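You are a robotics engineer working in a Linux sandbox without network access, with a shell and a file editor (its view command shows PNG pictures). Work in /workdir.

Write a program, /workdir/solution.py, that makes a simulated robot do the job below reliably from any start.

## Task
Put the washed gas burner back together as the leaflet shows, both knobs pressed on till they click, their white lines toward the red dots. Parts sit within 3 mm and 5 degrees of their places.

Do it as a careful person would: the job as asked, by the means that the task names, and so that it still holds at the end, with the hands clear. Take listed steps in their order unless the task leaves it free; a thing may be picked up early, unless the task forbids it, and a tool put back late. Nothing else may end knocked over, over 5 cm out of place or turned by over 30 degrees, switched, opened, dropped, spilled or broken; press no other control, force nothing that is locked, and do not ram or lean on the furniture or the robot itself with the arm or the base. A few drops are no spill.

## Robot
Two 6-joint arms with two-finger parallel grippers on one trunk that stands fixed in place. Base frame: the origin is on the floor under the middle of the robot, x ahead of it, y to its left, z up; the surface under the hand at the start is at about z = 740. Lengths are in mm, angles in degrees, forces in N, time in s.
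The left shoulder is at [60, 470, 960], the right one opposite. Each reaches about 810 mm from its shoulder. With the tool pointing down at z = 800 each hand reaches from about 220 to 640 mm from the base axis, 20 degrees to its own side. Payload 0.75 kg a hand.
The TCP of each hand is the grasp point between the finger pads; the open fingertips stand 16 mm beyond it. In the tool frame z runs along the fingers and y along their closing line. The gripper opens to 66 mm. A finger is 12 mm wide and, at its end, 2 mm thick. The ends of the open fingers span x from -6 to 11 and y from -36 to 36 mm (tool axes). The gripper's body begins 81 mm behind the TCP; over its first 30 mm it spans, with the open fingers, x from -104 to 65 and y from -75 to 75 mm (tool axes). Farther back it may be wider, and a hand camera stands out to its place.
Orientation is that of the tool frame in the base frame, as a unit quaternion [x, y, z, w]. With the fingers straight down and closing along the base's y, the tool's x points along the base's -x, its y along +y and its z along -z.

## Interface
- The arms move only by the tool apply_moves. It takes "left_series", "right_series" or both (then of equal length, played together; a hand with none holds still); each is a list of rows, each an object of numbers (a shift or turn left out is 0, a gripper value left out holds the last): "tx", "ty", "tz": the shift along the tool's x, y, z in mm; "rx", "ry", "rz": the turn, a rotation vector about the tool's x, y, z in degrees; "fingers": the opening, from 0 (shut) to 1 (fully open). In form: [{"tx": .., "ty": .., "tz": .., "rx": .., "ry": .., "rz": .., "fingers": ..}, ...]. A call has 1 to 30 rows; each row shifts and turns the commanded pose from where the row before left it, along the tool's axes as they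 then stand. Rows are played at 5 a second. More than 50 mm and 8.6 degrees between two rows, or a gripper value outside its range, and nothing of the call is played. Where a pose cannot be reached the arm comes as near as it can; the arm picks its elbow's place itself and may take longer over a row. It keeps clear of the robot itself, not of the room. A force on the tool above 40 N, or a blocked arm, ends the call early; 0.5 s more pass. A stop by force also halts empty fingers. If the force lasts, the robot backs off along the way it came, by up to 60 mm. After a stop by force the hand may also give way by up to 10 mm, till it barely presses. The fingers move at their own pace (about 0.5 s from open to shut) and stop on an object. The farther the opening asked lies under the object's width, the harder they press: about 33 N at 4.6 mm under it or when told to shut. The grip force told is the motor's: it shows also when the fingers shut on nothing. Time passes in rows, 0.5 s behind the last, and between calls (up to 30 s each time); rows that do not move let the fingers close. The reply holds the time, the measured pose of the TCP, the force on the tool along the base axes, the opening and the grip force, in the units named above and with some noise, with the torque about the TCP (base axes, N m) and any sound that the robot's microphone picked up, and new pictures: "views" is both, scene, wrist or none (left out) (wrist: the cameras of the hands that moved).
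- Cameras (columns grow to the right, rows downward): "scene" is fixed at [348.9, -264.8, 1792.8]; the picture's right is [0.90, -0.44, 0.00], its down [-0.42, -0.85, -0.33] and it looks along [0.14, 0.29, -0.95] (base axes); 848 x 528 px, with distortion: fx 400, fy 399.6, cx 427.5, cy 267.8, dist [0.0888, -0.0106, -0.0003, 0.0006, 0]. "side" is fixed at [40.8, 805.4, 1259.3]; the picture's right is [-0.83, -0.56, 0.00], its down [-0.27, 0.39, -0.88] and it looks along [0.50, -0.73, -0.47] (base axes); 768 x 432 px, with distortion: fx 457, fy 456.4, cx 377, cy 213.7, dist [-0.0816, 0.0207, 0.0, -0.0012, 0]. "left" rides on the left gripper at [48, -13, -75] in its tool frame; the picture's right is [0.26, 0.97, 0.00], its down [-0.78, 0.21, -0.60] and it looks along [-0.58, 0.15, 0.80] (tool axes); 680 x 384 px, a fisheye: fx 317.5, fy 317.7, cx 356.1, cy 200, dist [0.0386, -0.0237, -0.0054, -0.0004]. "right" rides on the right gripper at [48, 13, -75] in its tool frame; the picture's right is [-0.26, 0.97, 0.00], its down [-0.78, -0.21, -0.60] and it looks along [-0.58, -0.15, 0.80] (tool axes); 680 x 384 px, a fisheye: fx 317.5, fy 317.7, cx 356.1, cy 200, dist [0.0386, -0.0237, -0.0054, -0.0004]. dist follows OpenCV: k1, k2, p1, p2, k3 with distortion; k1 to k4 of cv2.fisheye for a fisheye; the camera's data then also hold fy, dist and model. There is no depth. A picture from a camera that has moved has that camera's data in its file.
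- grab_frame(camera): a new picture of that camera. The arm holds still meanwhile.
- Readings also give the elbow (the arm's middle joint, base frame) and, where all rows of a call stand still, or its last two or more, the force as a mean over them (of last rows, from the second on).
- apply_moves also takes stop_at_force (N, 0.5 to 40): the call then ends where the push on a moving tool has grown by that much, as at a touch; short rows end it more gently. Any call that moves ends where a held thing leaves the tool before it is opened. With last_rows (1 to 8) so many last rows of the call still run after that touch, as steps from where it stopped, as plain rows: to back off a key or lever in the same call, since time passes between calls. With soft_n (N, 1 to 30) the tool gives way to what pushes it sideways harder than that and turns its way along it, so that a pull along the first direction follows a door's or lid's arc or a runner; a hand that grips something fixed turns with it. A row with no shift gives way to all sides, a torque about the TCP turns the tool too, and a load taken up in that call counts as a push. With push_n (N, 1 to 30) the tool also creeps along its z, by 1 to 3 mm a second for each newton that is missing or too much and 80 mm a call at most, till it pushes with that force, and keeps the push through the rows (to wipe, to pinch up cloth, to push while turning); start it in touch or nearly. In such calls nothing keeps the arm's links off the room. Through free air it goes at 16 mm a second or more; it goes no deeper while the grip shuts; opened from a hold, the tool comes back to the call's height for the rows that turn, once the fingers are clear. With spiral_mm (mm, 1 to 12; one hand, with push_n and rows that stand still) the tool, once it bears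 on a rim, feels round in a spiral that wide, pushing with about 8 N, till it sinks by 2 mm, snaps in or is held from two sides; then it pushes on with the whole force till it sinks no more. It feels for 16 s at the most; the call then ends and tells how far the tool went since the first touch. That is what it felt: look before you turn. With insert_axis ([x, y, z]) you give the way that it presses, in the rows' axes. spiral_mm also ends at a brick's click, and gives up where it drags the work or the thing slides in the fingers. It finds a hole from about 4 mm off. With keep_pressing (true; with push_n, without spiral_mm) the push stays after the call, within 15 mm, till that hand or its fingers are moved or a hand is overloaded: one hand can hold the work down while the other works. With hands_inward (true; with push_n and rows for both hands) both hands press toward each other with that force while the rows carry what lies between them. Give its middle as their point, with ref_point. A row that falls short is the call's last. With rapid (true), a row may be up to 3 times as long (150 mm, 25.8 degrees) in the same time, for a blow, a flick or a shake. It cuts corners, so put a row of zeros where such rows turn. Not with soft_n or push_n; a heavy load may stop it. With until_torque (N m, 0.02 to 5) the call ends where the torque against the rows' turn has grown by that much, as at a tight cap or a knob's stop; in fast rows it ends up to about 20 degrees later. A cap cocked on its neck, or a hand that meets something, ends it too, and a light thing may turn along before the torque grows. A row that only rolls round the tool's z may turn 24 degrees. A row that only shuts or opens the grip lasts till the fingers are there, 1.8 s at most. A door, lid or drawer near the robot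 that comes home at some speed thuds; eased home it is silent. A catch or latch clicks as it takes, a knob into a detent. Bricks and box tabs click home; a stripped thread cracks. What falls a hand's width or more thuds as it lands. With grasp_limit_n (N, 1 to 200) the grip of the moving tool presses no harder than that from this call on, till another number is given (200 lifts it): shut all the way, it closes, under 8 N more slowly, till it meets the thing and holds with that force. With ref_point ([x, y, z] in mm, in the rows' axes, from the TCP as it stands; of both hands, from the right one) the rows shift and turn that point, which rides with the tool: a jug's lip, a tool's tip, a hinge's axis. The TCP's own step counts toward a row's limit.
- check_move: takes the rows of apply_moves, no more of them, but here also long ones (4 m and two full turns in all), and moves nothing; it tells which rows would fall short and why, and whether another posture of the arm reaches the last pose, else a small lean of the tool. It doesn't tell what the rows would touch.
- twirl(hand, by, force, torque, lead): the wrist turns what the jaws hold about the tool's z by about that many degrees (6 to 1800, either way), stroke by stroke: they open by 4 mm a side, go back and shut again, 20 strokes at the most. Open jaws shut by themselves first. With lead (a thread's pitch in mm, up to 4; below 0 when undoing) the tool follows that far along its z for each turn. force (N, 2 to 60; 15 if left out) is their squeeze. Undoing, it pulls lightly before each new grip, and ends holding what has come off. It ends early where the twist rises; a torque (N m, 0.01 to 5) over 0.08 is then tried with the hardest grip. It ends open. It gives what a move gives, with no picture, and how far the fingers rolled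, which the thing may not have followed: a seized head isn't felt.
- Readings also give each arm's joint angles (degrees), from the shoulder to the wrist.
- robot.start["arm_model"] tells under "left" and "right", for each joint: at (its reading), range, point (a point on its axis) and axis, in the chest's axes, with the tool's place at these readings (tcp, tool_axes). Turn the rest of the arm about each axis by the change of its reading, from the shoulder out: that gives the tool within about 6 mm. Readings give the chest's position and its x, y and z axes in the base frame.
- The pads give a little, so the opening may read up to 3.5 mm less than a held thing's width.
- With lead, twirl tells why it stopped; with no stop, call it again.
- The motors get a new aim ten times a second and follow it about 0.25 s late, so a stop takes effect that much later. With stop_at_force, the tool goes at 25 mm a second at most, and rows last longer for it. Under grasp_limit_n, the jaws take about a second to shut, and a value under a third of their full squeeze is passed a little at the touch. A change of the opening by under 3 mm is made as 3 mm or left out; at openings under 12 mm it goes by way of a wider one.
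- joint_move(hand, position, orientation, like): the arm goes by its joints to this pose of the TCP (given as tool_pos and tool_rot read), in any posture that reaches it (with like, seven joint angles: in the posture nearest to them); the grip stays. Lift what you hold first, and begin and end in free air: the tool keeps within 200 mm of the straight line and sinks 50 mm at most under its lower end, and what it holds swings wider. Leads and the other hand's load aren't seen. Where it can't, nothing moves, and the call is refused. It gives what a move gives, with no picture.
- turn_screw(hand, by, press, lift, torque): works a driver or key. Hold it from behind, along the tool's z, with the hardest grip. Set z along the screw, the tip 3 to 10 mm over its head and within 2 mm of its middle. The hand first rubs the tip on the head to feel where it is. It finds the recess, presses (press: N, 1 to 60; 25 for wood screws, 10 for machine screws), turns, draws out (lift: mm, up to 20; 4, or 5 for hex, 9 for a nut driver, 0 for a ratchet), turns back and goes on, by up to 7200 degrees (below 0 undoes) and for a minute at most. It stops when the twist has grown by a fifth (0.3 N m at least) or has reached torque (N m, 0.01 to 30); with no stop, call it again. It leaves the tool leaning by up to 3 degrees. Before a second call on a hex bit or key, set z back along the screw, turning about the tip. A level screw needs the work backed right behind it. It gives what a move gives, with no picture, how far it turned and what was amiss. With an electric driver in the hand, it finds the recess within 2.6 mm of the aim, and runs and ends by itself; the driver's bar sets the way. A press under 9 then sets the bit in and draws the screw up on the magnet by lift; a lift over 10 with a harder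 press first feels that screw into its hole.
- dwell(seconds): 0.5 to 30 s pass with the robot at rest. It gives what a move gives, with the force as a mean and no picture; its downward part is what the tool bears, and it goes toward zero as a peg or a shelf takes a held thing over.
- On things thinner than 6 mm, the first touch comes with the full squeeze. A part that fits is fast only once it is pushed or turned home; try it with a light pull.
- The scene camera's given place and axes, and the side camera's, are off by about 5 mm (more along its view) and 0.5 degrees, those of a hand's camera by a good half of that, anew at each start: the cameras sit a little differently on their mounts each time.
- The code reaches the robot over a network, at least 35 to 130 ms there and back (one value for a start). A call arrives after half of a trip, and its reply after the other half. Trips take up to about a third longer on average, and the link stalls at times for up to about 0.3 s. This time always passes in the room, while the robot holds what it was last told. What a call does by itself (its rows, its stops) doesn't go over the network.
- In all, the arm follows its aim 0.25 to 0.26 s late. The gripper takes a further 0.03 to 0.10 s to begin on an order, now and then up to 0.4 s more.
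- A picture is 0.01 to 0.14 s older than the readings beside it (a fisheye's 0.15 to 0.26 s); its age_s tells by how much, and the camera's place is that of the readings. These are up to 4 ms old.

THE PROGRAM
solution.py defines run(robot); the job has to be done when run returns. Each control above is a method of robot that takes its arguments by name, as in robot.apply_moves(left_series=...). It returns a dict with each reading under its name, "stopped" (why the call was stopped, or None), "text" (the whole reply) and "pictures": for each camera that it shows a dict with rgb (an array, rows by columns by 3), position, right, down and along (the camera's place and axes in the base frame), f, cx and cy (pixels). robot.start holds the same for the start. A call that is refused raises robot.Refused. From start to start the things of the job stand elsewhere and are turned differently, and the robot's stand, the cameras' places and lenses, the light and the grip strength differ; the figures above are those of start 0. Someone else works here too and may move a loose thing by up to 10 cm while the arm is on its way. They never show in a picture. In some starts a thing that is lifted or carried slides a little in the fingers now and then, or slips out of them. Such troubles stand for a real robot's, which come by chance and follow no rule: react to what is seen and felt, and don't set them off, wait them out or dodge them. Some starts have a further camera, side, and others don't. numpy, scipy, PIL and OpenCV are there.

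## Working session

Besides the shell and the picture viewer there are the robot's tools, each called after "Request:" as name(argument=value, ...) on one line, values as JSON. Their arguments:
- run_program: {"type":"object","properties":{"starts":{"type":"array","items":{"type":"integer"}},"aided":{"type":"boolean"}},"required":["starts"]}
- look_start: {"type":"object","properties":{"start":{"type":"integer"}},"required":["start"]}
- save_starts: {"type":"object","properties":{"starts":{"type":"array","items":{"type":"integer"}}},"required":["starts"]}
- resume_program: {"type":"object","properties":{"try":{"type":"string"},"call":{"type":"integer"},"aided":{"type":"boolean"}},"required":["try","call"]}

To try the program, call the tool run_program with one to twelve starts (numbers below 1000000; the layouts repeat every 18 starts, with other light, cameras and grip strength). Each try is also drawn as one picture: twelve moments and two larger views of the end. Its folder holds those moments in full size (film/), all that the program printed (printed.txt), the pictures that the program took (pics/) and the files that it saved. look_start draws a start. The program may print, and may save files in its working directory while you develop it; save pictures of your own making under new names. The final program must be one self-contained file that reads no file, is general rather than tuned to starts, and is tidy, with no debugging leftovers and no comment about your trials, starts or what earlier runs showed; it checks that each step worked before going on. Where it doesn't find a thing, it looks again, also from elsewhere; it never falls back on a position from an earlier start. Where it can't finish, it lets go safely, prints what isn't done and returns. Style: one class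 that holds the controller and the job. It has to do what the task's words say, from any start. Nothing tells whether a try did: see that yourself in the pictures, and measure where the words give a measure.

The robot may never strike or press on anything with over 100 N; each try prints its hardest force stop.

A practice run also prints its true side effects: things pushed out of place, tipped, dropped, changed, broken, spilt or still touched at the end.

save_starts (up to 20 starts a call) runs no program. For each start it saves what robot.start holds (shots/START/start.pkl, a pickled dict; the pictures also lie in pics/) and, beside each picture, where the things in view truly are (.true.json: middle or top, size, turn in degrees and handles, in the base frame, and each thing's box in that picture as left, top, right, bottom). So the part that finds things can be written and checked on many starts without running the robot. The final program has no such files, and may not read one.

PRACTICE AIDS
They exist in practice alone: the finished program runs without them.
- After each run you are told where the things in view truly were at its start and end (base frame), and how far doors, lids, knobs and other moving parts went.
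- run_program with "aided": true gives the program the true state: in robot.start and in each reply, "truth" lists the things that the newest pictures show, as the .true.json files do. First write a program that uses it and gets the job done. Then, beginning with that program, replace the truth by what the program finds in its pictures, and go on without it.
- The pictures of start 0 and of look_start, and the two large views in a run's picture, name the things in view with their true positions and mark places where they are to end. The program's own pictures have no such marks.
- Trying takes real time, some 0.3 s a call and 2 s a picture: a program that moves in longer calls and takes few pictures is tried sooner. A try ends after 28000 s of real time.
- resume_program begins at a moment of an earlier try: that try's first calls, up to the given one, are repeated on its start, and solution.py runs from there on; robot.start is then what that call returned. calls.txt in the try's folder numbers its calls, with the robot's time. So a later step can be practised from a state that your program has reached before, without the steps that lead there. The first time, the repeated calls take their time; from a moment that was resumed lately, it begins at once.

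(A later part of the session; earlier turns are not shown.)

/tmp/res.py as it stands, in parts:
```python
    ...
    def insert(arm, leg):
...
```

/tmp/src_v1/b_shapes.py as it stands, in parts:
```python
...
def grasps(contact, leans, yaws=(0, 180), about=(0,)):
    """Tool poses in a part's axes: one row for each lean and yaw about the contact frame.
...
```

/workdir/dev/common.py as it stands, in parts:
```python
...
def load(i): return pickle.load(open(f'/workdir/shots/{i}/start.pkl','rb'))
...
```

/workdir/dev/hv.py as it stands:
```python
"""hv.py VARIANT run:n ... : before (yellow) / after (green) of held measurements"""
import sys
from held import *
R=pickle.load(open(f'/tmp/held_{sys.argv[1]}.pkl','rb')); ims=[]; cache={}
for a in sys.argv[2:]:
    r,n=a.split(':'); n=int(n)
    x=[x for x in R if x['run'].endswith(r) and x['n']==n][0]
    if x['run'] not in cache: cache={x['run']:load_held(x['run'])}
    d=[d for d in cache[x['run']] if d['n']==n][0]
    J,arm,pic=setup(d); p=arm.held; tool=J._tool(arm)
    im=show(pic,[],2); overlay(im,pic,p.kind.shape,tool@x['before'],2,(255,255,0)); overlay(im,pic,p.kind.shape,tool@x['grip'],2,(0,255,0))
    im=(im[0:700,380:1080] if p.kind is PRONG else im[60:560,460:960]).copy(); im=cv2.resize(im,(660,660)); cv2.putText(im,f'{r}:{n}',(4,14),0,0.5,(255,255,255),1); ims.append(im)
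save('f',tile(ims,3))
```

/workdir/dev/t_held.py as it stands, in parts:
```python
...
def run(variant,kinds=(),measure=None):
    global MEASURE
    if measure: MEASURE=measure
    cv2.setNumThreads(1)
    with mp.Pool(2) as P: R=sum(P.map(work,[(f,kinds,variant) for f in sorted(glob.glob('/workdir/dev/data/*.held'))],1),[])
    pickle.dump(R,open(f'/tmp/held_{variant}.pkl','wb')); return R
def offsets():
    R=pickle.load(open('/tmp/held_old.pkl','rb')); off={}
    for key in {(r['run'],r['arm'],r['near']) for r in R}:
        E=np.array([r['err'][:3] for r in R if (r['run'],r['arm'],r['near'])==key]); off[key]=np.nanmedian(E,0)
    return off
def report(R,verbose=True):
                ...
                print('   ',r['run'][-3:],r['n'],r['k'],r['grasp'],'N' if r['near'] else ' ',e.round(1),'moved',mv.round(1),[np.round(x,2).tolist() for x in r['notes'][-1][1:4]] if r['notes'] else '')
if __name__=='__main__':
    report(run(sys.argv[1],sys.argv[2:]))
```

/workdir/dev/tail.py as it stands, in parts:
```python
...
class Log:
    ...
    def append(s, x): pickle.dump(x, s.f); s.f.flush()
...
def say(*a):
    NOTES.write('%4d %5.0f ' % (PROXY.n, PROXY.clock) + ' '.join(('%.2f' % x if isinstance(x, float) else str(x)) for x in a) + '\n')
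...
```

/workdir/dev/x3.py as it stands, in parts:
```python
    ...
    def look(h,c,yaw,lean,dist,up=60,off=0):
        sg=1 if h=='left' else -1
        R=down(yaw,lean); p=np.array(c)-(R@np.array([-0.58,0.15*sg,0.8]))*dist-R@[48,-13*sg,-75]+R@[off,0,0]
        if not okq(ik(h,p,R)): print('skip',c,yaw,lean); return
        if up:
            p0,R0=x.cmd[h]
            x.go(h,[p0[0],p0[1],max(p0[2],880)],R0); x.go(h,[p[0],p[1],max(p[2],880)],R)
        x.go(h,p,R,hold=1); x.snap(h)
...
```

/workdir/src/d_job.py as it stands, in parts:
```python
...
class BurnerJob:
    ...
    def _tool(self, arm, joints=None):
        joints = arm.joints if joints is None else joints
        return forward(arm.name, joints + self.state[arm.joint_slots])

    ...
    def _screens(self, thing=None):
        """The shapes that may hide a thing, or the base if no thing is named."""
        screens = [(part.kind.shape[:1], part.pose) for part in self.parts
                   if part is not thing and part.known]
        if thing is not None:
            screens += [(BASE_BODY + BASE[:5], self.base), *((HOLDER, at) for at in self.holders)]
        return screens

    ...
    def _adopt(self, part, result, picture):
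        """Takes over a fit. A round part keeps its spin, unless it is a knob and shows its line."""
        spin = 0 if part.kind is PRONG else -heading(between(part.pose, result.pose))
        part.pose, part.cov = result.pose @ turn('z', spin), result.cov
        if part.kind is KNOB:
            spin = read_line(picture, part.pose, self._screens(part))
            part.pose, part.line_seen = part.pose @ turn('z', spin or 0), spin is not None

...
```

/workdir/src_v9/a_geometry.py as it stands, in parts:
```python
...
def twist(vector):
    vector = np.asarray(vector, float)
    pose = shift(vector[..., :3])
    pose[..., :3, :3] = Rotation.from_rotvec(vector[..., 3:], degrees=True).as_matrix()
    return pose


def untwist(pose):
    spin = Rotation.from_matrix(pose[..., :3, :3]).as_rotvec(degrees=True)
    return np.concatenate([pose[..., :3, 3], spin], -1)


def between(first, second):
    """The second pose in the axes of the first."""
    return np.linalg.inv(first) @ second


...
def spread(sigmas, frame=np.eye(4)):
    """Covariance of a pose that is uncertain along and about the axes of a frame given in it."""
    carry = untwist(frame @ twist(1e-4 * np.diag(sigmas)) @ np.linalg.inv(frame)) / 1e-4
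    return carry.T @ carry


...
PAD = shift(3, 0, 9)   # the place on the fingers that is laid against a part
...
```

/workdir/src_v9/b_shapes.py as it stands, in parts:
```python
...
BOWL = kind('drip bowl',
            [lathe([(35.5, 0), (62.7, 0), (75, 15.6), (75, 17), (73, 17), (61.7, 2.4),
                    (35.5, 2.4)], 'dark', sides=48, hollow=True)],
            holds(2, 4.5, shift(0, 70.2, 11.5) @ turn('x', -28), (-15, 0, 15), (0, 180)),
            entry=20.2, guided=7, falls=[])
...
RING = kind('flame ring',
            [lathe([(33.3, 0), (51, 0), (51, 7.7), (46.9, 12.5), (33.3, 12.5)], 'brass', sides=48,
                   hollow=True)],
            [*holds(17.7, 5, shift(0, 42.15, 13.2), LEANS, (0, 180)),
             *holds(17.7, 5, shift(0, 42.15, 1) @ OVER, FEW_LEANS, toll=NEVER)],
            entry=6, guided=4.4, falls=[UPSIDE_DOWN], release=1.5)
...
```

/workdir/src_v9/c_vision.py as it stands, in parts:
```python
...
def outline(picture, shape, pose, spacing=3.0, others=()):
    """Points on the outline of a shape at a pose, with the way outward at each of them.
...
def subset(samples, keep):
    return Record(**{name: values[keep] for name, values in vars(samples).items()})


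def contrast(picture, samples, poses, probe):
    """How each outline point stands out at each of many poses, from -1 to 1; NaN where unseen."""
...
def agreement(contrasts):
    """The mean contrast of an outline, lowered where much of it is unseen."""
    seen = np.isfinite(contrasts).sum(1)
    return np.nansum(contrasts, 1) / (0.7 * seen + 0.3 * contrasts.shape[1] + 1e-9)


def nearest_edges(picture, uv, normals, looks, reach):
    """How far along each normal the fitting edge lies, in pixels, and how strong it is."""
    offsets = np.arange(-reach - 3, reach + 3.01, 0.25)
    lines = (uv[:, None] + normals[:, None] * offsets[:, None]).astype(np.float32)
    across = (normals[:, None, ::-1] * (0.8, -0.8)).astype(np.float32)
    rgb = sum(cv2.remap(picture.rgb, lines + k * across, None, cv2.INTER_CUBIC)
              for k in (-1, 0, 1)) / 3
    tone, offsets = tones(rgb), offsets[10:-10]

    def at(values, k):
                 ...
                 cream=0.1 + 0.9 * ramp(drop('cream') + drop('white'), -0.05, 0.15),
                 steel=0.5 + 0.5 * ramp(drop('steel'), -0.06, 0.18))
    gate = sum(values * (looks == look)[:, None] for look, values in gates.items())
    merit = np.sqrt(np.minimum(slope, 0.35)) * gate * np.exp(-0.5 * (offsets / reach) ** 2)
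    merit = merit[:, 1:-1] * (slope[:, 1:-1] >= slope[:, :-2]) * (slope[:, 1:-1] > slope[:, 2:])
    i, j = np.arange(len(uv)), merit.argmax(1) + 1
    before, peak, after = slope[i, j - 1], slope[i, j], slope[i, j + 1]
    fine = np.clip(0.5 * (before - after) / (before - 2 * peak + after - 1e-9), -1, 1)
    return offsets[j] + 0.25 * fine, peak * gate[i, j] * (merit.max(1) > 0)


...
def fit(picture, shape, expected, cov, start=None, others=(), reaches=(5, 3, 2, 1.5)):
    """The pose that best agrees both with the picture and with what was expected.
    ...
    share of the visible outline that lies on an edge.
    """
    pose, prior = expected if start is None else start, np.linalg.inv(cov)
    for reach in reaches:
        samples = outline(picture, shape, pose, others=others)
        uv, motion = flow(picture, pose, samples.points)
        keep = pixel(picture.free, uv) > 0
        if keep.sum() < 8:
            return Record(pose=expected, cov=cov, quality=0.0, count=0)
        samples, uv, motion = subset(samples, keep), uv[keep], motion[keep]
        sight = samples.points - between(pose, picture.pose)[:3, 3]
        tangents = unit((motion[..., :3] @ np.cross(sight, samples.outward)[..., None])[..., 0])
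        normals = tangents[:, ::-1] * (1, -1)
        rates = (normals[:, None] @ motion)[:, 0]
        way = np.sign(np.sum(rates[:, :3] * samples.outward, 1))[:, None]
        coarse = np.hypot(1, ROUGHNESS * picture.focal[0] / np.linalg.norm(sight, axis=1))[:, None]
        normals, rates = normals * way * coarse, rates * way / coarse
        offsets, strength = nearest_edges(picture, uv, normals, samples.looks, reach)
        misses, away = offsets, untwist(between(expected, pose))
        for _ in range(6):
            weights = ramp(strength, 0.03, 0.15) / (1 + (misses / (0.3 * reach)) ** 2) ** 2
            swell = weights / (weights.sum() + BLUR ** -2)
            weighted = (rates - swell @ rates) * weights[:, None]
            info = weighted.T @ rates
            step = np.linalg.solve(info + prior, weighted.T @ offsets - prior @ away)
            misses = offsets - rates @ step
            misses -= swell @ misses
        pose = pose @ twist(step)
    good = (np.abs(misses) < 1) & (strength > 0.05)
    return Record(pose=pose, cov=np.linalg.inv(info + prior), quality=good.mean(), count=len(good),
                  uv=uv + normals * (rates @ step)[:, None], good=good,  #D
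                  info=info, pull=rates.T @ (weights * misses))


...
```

```bash
cd /workdir; python - <<'E'
import re
p='src/c_vision.py'; s=open(p).read()
s=s.replace('''    """How far along each normal the fitting edge lies, in pixels, and how strong it is."""''','''    """How far along each normal the best edge lies, in pixels, its slope, and how it suits the look."""''')
s=s.replace("    return offsets[j] + 0.25 * fine, peak * gate[i, j] * (merit.max(1) > 0)","    return offsets[j] + 0.25 * fine, peak * (merit.max(1) > 0), gate[i, j]")
s=s.replace("""        offsets, strength = nearest_edges(picture, uv, normals, samples.looks, reach)
        misses, away = offsets, untwist(between(expected, pose))""","""        offsets, slopes, suits = nearest_edges(picture, uv, normals, samples.looks, reach)
        misses, away, strength = offsets, untwist(between(expected, pose)), slopes * suits""")
s=s.replace("""                  uv=uv + normals""","""                  support=np.mean((np.abs(misses) < 1) & (slopes > 0.05)),
                  uv=uv + normals""")
s=s.replace("return Record(pose=expected, cov=cov, quality=0.0, count=0)","return Record(pose=expected, cov=cov, quality=0.0, support=0.0, count=0)")
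open(p,'w').write(s)
E
cat > /tmp/h4.py <<'E'
import sys; sys.path.insert(0,'/workdir/dev')
from t_held import *
def squared(grip,grasp):
    slip=untwist(np.linalg.inv(PAD)@grip@grasp@PAD)*(1,0,1,0,1,0)
    return PAD@twist(slip)@np.linalg.inv(grasp@PAD)
def hunts(picture, shape, expected, cov, others=(), tries=3):
    random = np.random.default_rng(0)
    draws = random.multivariate_normal(np.zeros(6), cov, 3000)
    samples = outline(picture, shape, expected, 2, others)
    samples = subset(samples, np.s_[::len(samples.points) // 150 + 1])
    size = np.ptp(shape[0].points, axis=0).max()
    for share, kept in ((0.35, 60), (0.15, 60), (0, tries)):
        merit = agreement(contrast(picture, samples, expected @ twist(draws), 0.5 + share * size / 8))
        draws = draws[np.argsort(-merit)[:kept]]
        if share:
            draws = np.repeat(draws, 25, 0) + share * random.multivariate_normal(np.zeros(6), cov, 25 * kept)
    return [fit(picture, shape, expected, cov, start, others) for start in [expected, *(expected @ twist(draws))]]
def measure(self,arm,picture):
    part, tool = arm.held, self._tool(arm)
    kind, screens = part.kind, self._screens(part)
    grip=squared(part.grip,kind.grasps.reshape(-1,4,4)[part.grasp])
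    pad, sway = np.linalg.inv(grip) @ PAD, 3 if kind in (BOWL, RING) or part.hold.risk>5 else 0.5
    part.pose=tool@grip
    c0=spread([1,0.4,1,sway,1.5,sway],pad); fall=spread([0,0,8,0,0,0],np.linalg.inv(part.pose))
    H=[fit(picture,kind.shape,part.pose,c0,None,screens,(2,1.5)),fit(picture,kind.shape,part.pose,c0,None,screens)]
    for cov in (spread([2,0.4,2,sway,2,sway],pad)+fall,spread([5,0.5,5,2*sway,15,2*sway],pad)+fall):
        H.append(max(hunts(picture,kind.shape,part.pose,cov,screens),key=lambda r:(r.support+r.quality)*r.count**.25))
    k=int(np.argmax([(h.support-m)*(h.count>0.6*H[0].count) for h,m in zip(H,(0,.02,.06,.2))])); best=H[k]
    lib.say('held',k,best.support,best.count,[(h.quality,h.support,h.count,between(tool,h.pose)) for h in H])
    if best.support > 0.5 and best.count > 20:
        self._adopt(part, best, picture)
        part.grip = between(tool, part.pose)
        row = part.grasp // len(kind.spins)
        likeness = (part.grip @ kind.grasps[row])[:, :3, :3].trace(0, 1, 2)
        part.grasp = row * len(kind.spins) + likeness.argmax()
if __name__=='__main__': report(run('a',sys.argv[1:],measure))
E
cd dev; time python /tmp/h4.py | cut -c1-170
```

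```text
burner cap 51 near 36 rms near [0.98 1.23 0.99 1.18 0.  ] all [0.97 1.22 0.98 1.27 0.  ] bad 1 near 1
    180 443 1 251 N [-1.  -2.3  3.7 -1.7  0. ] moved [-0.  0.  0.  0. -0.  0.] [0, 0.4, 92]
burner crown 43 near 26 rms near [0.64 0.47 0.54 1.12 0.  ] all [0.81 0.61 0.53 0.97 0.  ] bad 0 near 0
burner head 40 near 26 rms near [0.42 0.65 1.06 0.82 0.  ] all [0.46 0.73 1.05 0.77 0.  ] bad 0 near 0
drip bowl 42 near 28 rms near [0.46 0.7  0.67 0.56 0.  ] all [0.56 0.92 0.8  0.54 0.  ] bad 0 near 0
flame ring 43 near 26 rms near [0.43 0.55 0.66 0.51 0.  ] all [1.06 0.99 0.75 0.5  0.  ] bad 0 near 0
knob 139 near 77 rms near [0.81 1.26 1.76 2.68 0.97] all [ 0.96  1.19  1.71  2.56 23.69] bad 28 near 12
    rt1 1039 0 317   [-1.4 -0.7 -0.6  0.3 78.7] moved [-0.4  0.2  0.9  0.   0.3  0. ] [2, 0.84, 106]
    rt1 1042 1 317   [  1.   -0.9  -0.8  -0.2 119.6] moved [-0.  -0.2  0.6 -0.  -0.4 -0.1] [0, 0.86, 106]
    rt1 1063 0 128   [ 0.5  0.3 -1.2  1.2  9. ] moved [ -2.8  -0.7   0.5  20.8  -0.3 120.3] [2, 0.92, 93]
    rt1 1223 2 43 N [-0.6  0.4 -3.3  8.1 -0.2] moved [ -9.   -0.2  -6.3  -9.3 -11.2  12.3] [3, 0.82, 60]
    t10 886 0 569   [  1.2  -0.4  -0.9  -0.8 -55.8] moved [-0.1  0.   0.2  0.  -0.5  0. ] [0, 1.0, 94]
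    t10 889 1 569   [ -0.7   0.6  -1.7   0.6 -84.7] moved [ 0.  -0.2 -0.   0.  -0.   0. ] [0, 0.9, 94]
    t10 910 0 111   [  3.3   1.6  -4.8  -2.  105.2] moved [   0.9    0.6    3.8    1.8   -0.9 -123.4] [2, 0.78, 83]
    t13 903 2 190 N [ 2.1 -2.5 -0.6  2.2 -1.2] moved [-0.1 -0.1 -0.   0.1 -0.2  0.1] [1, 0.79, 33]
    t14 988 0 506   [  -0.1    1.9   -0.2    0.1 -114.9] moved [ 0.3  0.2 -0.   0.   0.5 -0. ] [0, 0.72, 103]
    t14 991 1 506   [ 3.7 -4.  -1.3  0.8 43.3] moved [-0.2  0.3  0.6  0.1 -0.4 -0.1] [2, 0.85, 102]
    t14 1014 2 506   [ 3.4 -5.1 -2.9  0.1 31.5] moved [-1.1  0.2  1.1 -0.   0.3  0. ] [2, 0.93, 102]
    t14 1034 0 42   [-2.4 -0.2 -0.4 -1.6 31.8] moved [ 1.9 -0.7  0.3  0.5  0.7 -0.2] [1, 0.95, 77]
    182 703 0 188   [-0.  -0.8 -0.3 -0.  -3.8] moved [-1.8  0.  -0.3  1.4  0.6  2.8] [1, 0.93, 102]
    182 810 0 474   [  0.1   0.2  -0.3   1.7 -86.4] moved [-1.9 -0.  -0.7 -0.   0.4 -0.1] [1, 0.95, 100]
    182 813 1 474   [  -1.2   -0.5   -0.6    1.3 -105.9] moved [-0.  -0.   0.1 -0.   0.1 -0. ] [0, 0.96, 100]
    182 835 0 81   [ 2.3 -0.4 -1.6 -0.5 14.6] moved [ -0.8   0.3   4.    7.1  -0.3 -40. ] [2, 0.76, 79]
    184 1327 2 117 N [ 1.5 -0.8 -3.6 -4.5  1.2] moved [ 2.6  0.1 -3.9  0.1  0.1 -0.8] [2, 0.78, 85]
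    184 1338 3 117 N [ 1.8  0.2 -4.2 -5.3  1.2] moved [ 0.1  0.  -0.1  0.  -0.2  0.3] [0, 0.74, 85]
    184 1358 4 117 N [ 1.5 -1.  -4.1 -2.7  0.2] moved [-0.  -0.  -0.   0.  -0.3  0.4] [0, 0.74, 85]
    184 1455 2 119 N [ 0.8  1.1 -1.3  5.  -1.1] moved [-0.2  0.  -0.   0.  -0.  -0. ] [0, 0.9, 41]
    185 1436 1 164 N [ 0.7 -0.8 -0.8 -0.8 -3.4] moved [-0.   0.   0.2  1.5  0.2  4. ] [0, 0.92, 90]
    187 838 1 117 N [ 1.4 -2.6 -4.6 -0.3  0.7] moved [-1.8 -0.3  8.9  0.4 -0.8  0. ] [2, 0.73, 84]
    187 868 1 117 N [ 1.6 -1.  -0.9 16.5  1.3] moved [  0.6   0.4   5.1  -0.7 -17.8   0. ] [3, 0.91, 82]
    187 871 2 117   [ -0.5  -0.7   3.8 -12.4   1.4] moved [ 3.6 -0.5 -4.8  0.7  1.3  0.1] [2, 0.8, 90]
    189 858 2 163 N [ 0.3 -1.1 -1.7  1.4 -3.3] moved [ 0.4 -0.1 -0.2  1.   0.1  2.6] [0, 0.86, 50]
    192 730 1 113 N [-0.7 -2.  -4.4  1.  -0.5] moved [-2.5 -0.   3.3  0.2 -1.  -0.3] [2, 0.79, 80]
    192 732 2 113 N [ 0.6 -0.3 -1.8 -6.4  1.4] moved [  2.9   0.6   4.3  -1.  -17.8  -0.4] [3, 0.82, 78]
    192 734 3 113   [ -1.7  -0.2   7.8 -12.1   1.5] moved [ 4.7 -1.3 -6.8  1.   2.8  0.2] [2, 0.89, 89]
mixer tube 94 near 55 rms near [0.57 0.59 0.7  1.08 0.  ] all [0.76 1.13 0.89 0.93 0.  ] bad 0 near 0
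pan prong 280 near 116 rms near [1.12 1.05 1.78 1.33 1.06] all [1.47 1.68 2.09 1.16 1.1 ] bad 19 near 11
    rt1 730 1 46 N [-1.1 -0.5  1.6 -4.4  0. ] moved [ 1.2  0.3  1.2 -0.2  0.   0.2] [2, 0.79, 43]
    182 541 1 168 N [-0.2 -0.1  4.6 -0.3 -0.9] moved [-0.7  0.2  0.6 -0.3  0.9  0.6] [1, 0.91, 117]
    182 556 2 168 N [-0.2  0.5  4.2 -0.2 -0.8] moved [ 0.2 -0.   0.7 -0.   0.5 -0.2] [0, 1.0, 71]
    184 591 1 117   [-2.   4.  -1.3  2.2 -4.6] moved [ 0.6 -0.3  0.  -0.4 -0.4  0.1] [0, 0.98, 95]
    184 645 0 153   [-5.2  3.4  6.8 -4.6 -0.1] moved [ 3.2 -0.7  2.4 -0.1  2.9 -0.3] [2, 0.64, 194]
    184 953 0 174   [-2.4  2.5  7.7  3.8 -2.7] moved [-0.1 -0.5 -3.1 -0.7 -3.9  2.3] [3, 0.75, 171]
    184 1248 0 4   [-3.1  6.2  4.3 -1.2  0. ] moved [ 3.7 -0.6  0.6 -0.3 -0.7 -0.1] [2, 0.88, 75]
    184 1251 1 4 N [ 0.3  0.2  4.  -1.1 -0.4] moved [-0.5  0.3  0.   0.   0.1  0.3] [0, 0.95, 40]
    185 1060 1 147   [-9.4 -4.3 10.2  1.6  3.6] moved [-14.3   1.9  -6.7   0.    2.2  -0. ] [3, 1.0, 28]
    185 1093 1 168 N [ 1.  -1.4  3.7 -0.9 -1.6] moved [-1.7 -0.5  4.5 -0.1  1.4 -0.1] [2, 0.9, 147]
    185 1111 3 168 N [ 1.5 -1.2  3.6 -1.6 -2.5] moved [ 0. -0. -0.  0.  0. -0.] [0, 0.88, 154]
    185 1122 4 168 N [ 0.9 -1.6  3.8 -1.6 -1.7] moved [-0.1 -0.1 -0.   0.  -0.2 -0. ] [0, 0.86, 158]
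    185 1387 1 45 N [-1.2  1.   4.  -1.5 -0.3] moved [-0.2  0.4  0.7  0.4  0.7  0. ] [1, 0.9, 39]
    185 1413 4 45 N [-0.8 -0.1  3.6 -1.4 -0.6] moved [-0.  0.  0.  0. -0.  0.] [2, 0.95, 20]
    187 396 0 155   [-0.4  1.2 11.1 -0.4 -2.5] moved [ 3.9  0.   2.8  0.6  2.9 -0.6] [2, 0.58, 120]
    187 456 2 155 N [ 2.7  1.9  1.4  2.3 -0.2] moved [-1.2 -0.3  0.2 -0.4  6.   0.7] [3, 0.96, 104]
    197 606 0 168   [-2.8 -7.9 -0.4 -1.3 -1.4] moved [-0.5  0.2  1.3  0.2 -0.4  0. ] [1, 0.96, 200]
    197 648 1 133   [-1.9 -4.9 -2.3  2.1  3.4] moved [-0.1  0.1  0.   0.   0.1  0.1] [0, 0.98, 63]
    197 870 2 6 N [-1.2 -0.5  4.7  0.5  0.4] moved [-0.9  0.1 -4.7  0.6  3.7 -0. ] [2, 0.79, 39]
real	4m22.084s
user	7m0.946s
sys	0m9.173s
```

```bash
cd /workdir/dev; python hv.py a 184:645 184:953 184:1248 187:396 187:456 197:870 rt1:730 182:541 185:1093; python - <<'E'
import pickle,numpy as np
R=pickle.load(open('/tmp/held_a.pkl','rb'))
for a in '184:645 184:953 184:1248 187:396 187:456 197:870 rt1:730 182:541 185:1093 185:1060 187:868 192:732 192:730 187:838 180:443 rt1:1223'.split():
    r,n=a.split(':'); x=[x for x in R if x['run'].endswith(r) and x['n']==int(n)][0]
    print(a,[(round(h[0],2),round(h[1],2),h[2]) for h in x['notes'][-1][4]])
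E
```

```text
184:645 [(np.float64(0.1), np.float64(0.12), 187), (np.float64(0.51), np.float64(0.53), 193), (np.float64(0.62), np.float64(0.64), 194), (np.float64(0.61), np.float64(0.62), 190)]
184:953 [(np.float64(0.38), np.float64(0.49), 170), (np.float64(0.42), np.float64(0.51), 168), (np.float64(0.4), np.float64(0.5), 169), (np.float64(0.71), np.float64(0.75), 171)]
184:1248 [(np.float64(0.35), np.float64(0.4), 68), (np.float64(0.64), np.float64(0.75), 72), (np.float64(0.84), np.float64(0.88), 75), (np.float64(0.87), np.float64(0.91), 76)]
187:396 [(np.float64(0.37), np.float64(0.45), 127), (np.float64(0.36), np.float64(0.39), 127), (np.float64(0.58), np.float64(0.58), 120), (np.float64(0.68), np.float64(0.68), 119)]
187:456 [(np.float64(0.58), np.float64(0.58), 97), (np.float64(0.61), np.float64(0.61), 101), (np.float64(0.66), np.float64(0.66), 101), (np.float64(0.96), np.float64(0.96), 104)]
197:870 [(np.float64(0.62), np.float64(0.71), 24), (np.float64(0.61), np.float64(0.7), 23), (np.float64(0.77), np.float64(0.79), 39), (np.float64(0.71), np.float64(0.75), 24)]
rt1:730 [(np.float64(0.56), np.float64(0.64), 45), (np.float64(0.65), np.float64(0.7), 43), (np.float64(0.74), np.float64(0.79), 43), (np.float64(0.69), np.float64(0.78), 45)]
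182:541 [(np.float64(0.23), np.float64(0.28), 133), (np.float64(0.91), np.float64(0.91), 117), (np.float64(0.92), np.float64(0.92), 116), (np.float64(0.93), np.float64(0.93), 115)]
185:1093 [(np.float64(0.35), np.float64(0.41), 168), (np.float64(0.41), np.float64(0.47), 165), (np.float64(0.88), np.float64(0.9), 147), (np.float64(0.86), np.float64(0.89), 148)]
185:1060 [(np.float64(0.56), np.float64(0.75), 32), (np.float64(0.59), np.float64(0.76), 34), (np.float64(0.56), np.float64(0.75), 32), (np.float64(0.96), np.float64(1.0), 28)]
187:868 [(np.float64(0.47), np.float64(0.56), 87), (np.float64(0.49), np.float64(0.55), 87), (np.float64(0.47), np.float64(0.5), 86), (np.float64(0.9), np.float64(0.91), 82)]
192:732 [(np.float64(0.24), np.float64(0.24), 79), (np.float64(0.33), np.float64(0.37), 78), (np.float64(0.45), np.float64(0.56), 77), (np.float64(0.82), np.float64(0.82), 78)]
192:730 [(np.float64(0.56), np.float64(0.63), 84), (np.float64(0.56), np.float64(0.63), 84), (np.float64(0.72), np.float64(0.79), 80), (np.float64(0.75), np.float64(0.76), 76)]
187:838 [(np.float64(0.54), np.float64(0.6), 87), (np.float64(0.54), np.float64(0.6), 87), (np.float64(0.7), np.float64(0.73), 84), (np.float64(0.83), np.float64(0.83), 83)]
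180:443 [(np.float64(0.35), np.float64(0.4), 92), (np.float64(0.37), np.float64(0.41), 92), (np.float64(0.4), np.float64(0.44), 97), (np.float64(0.37), np.float64(0.42), 109)]
rt1:1223 [(np.float64(0.0), np.float64(0.0), 41), (np.float64(0.0), np.float64(0.0), 41), (np.float64(0.0), np.float64(0.0), 41), (np.float64(0.82), np.float64(0.82), 60)]
```

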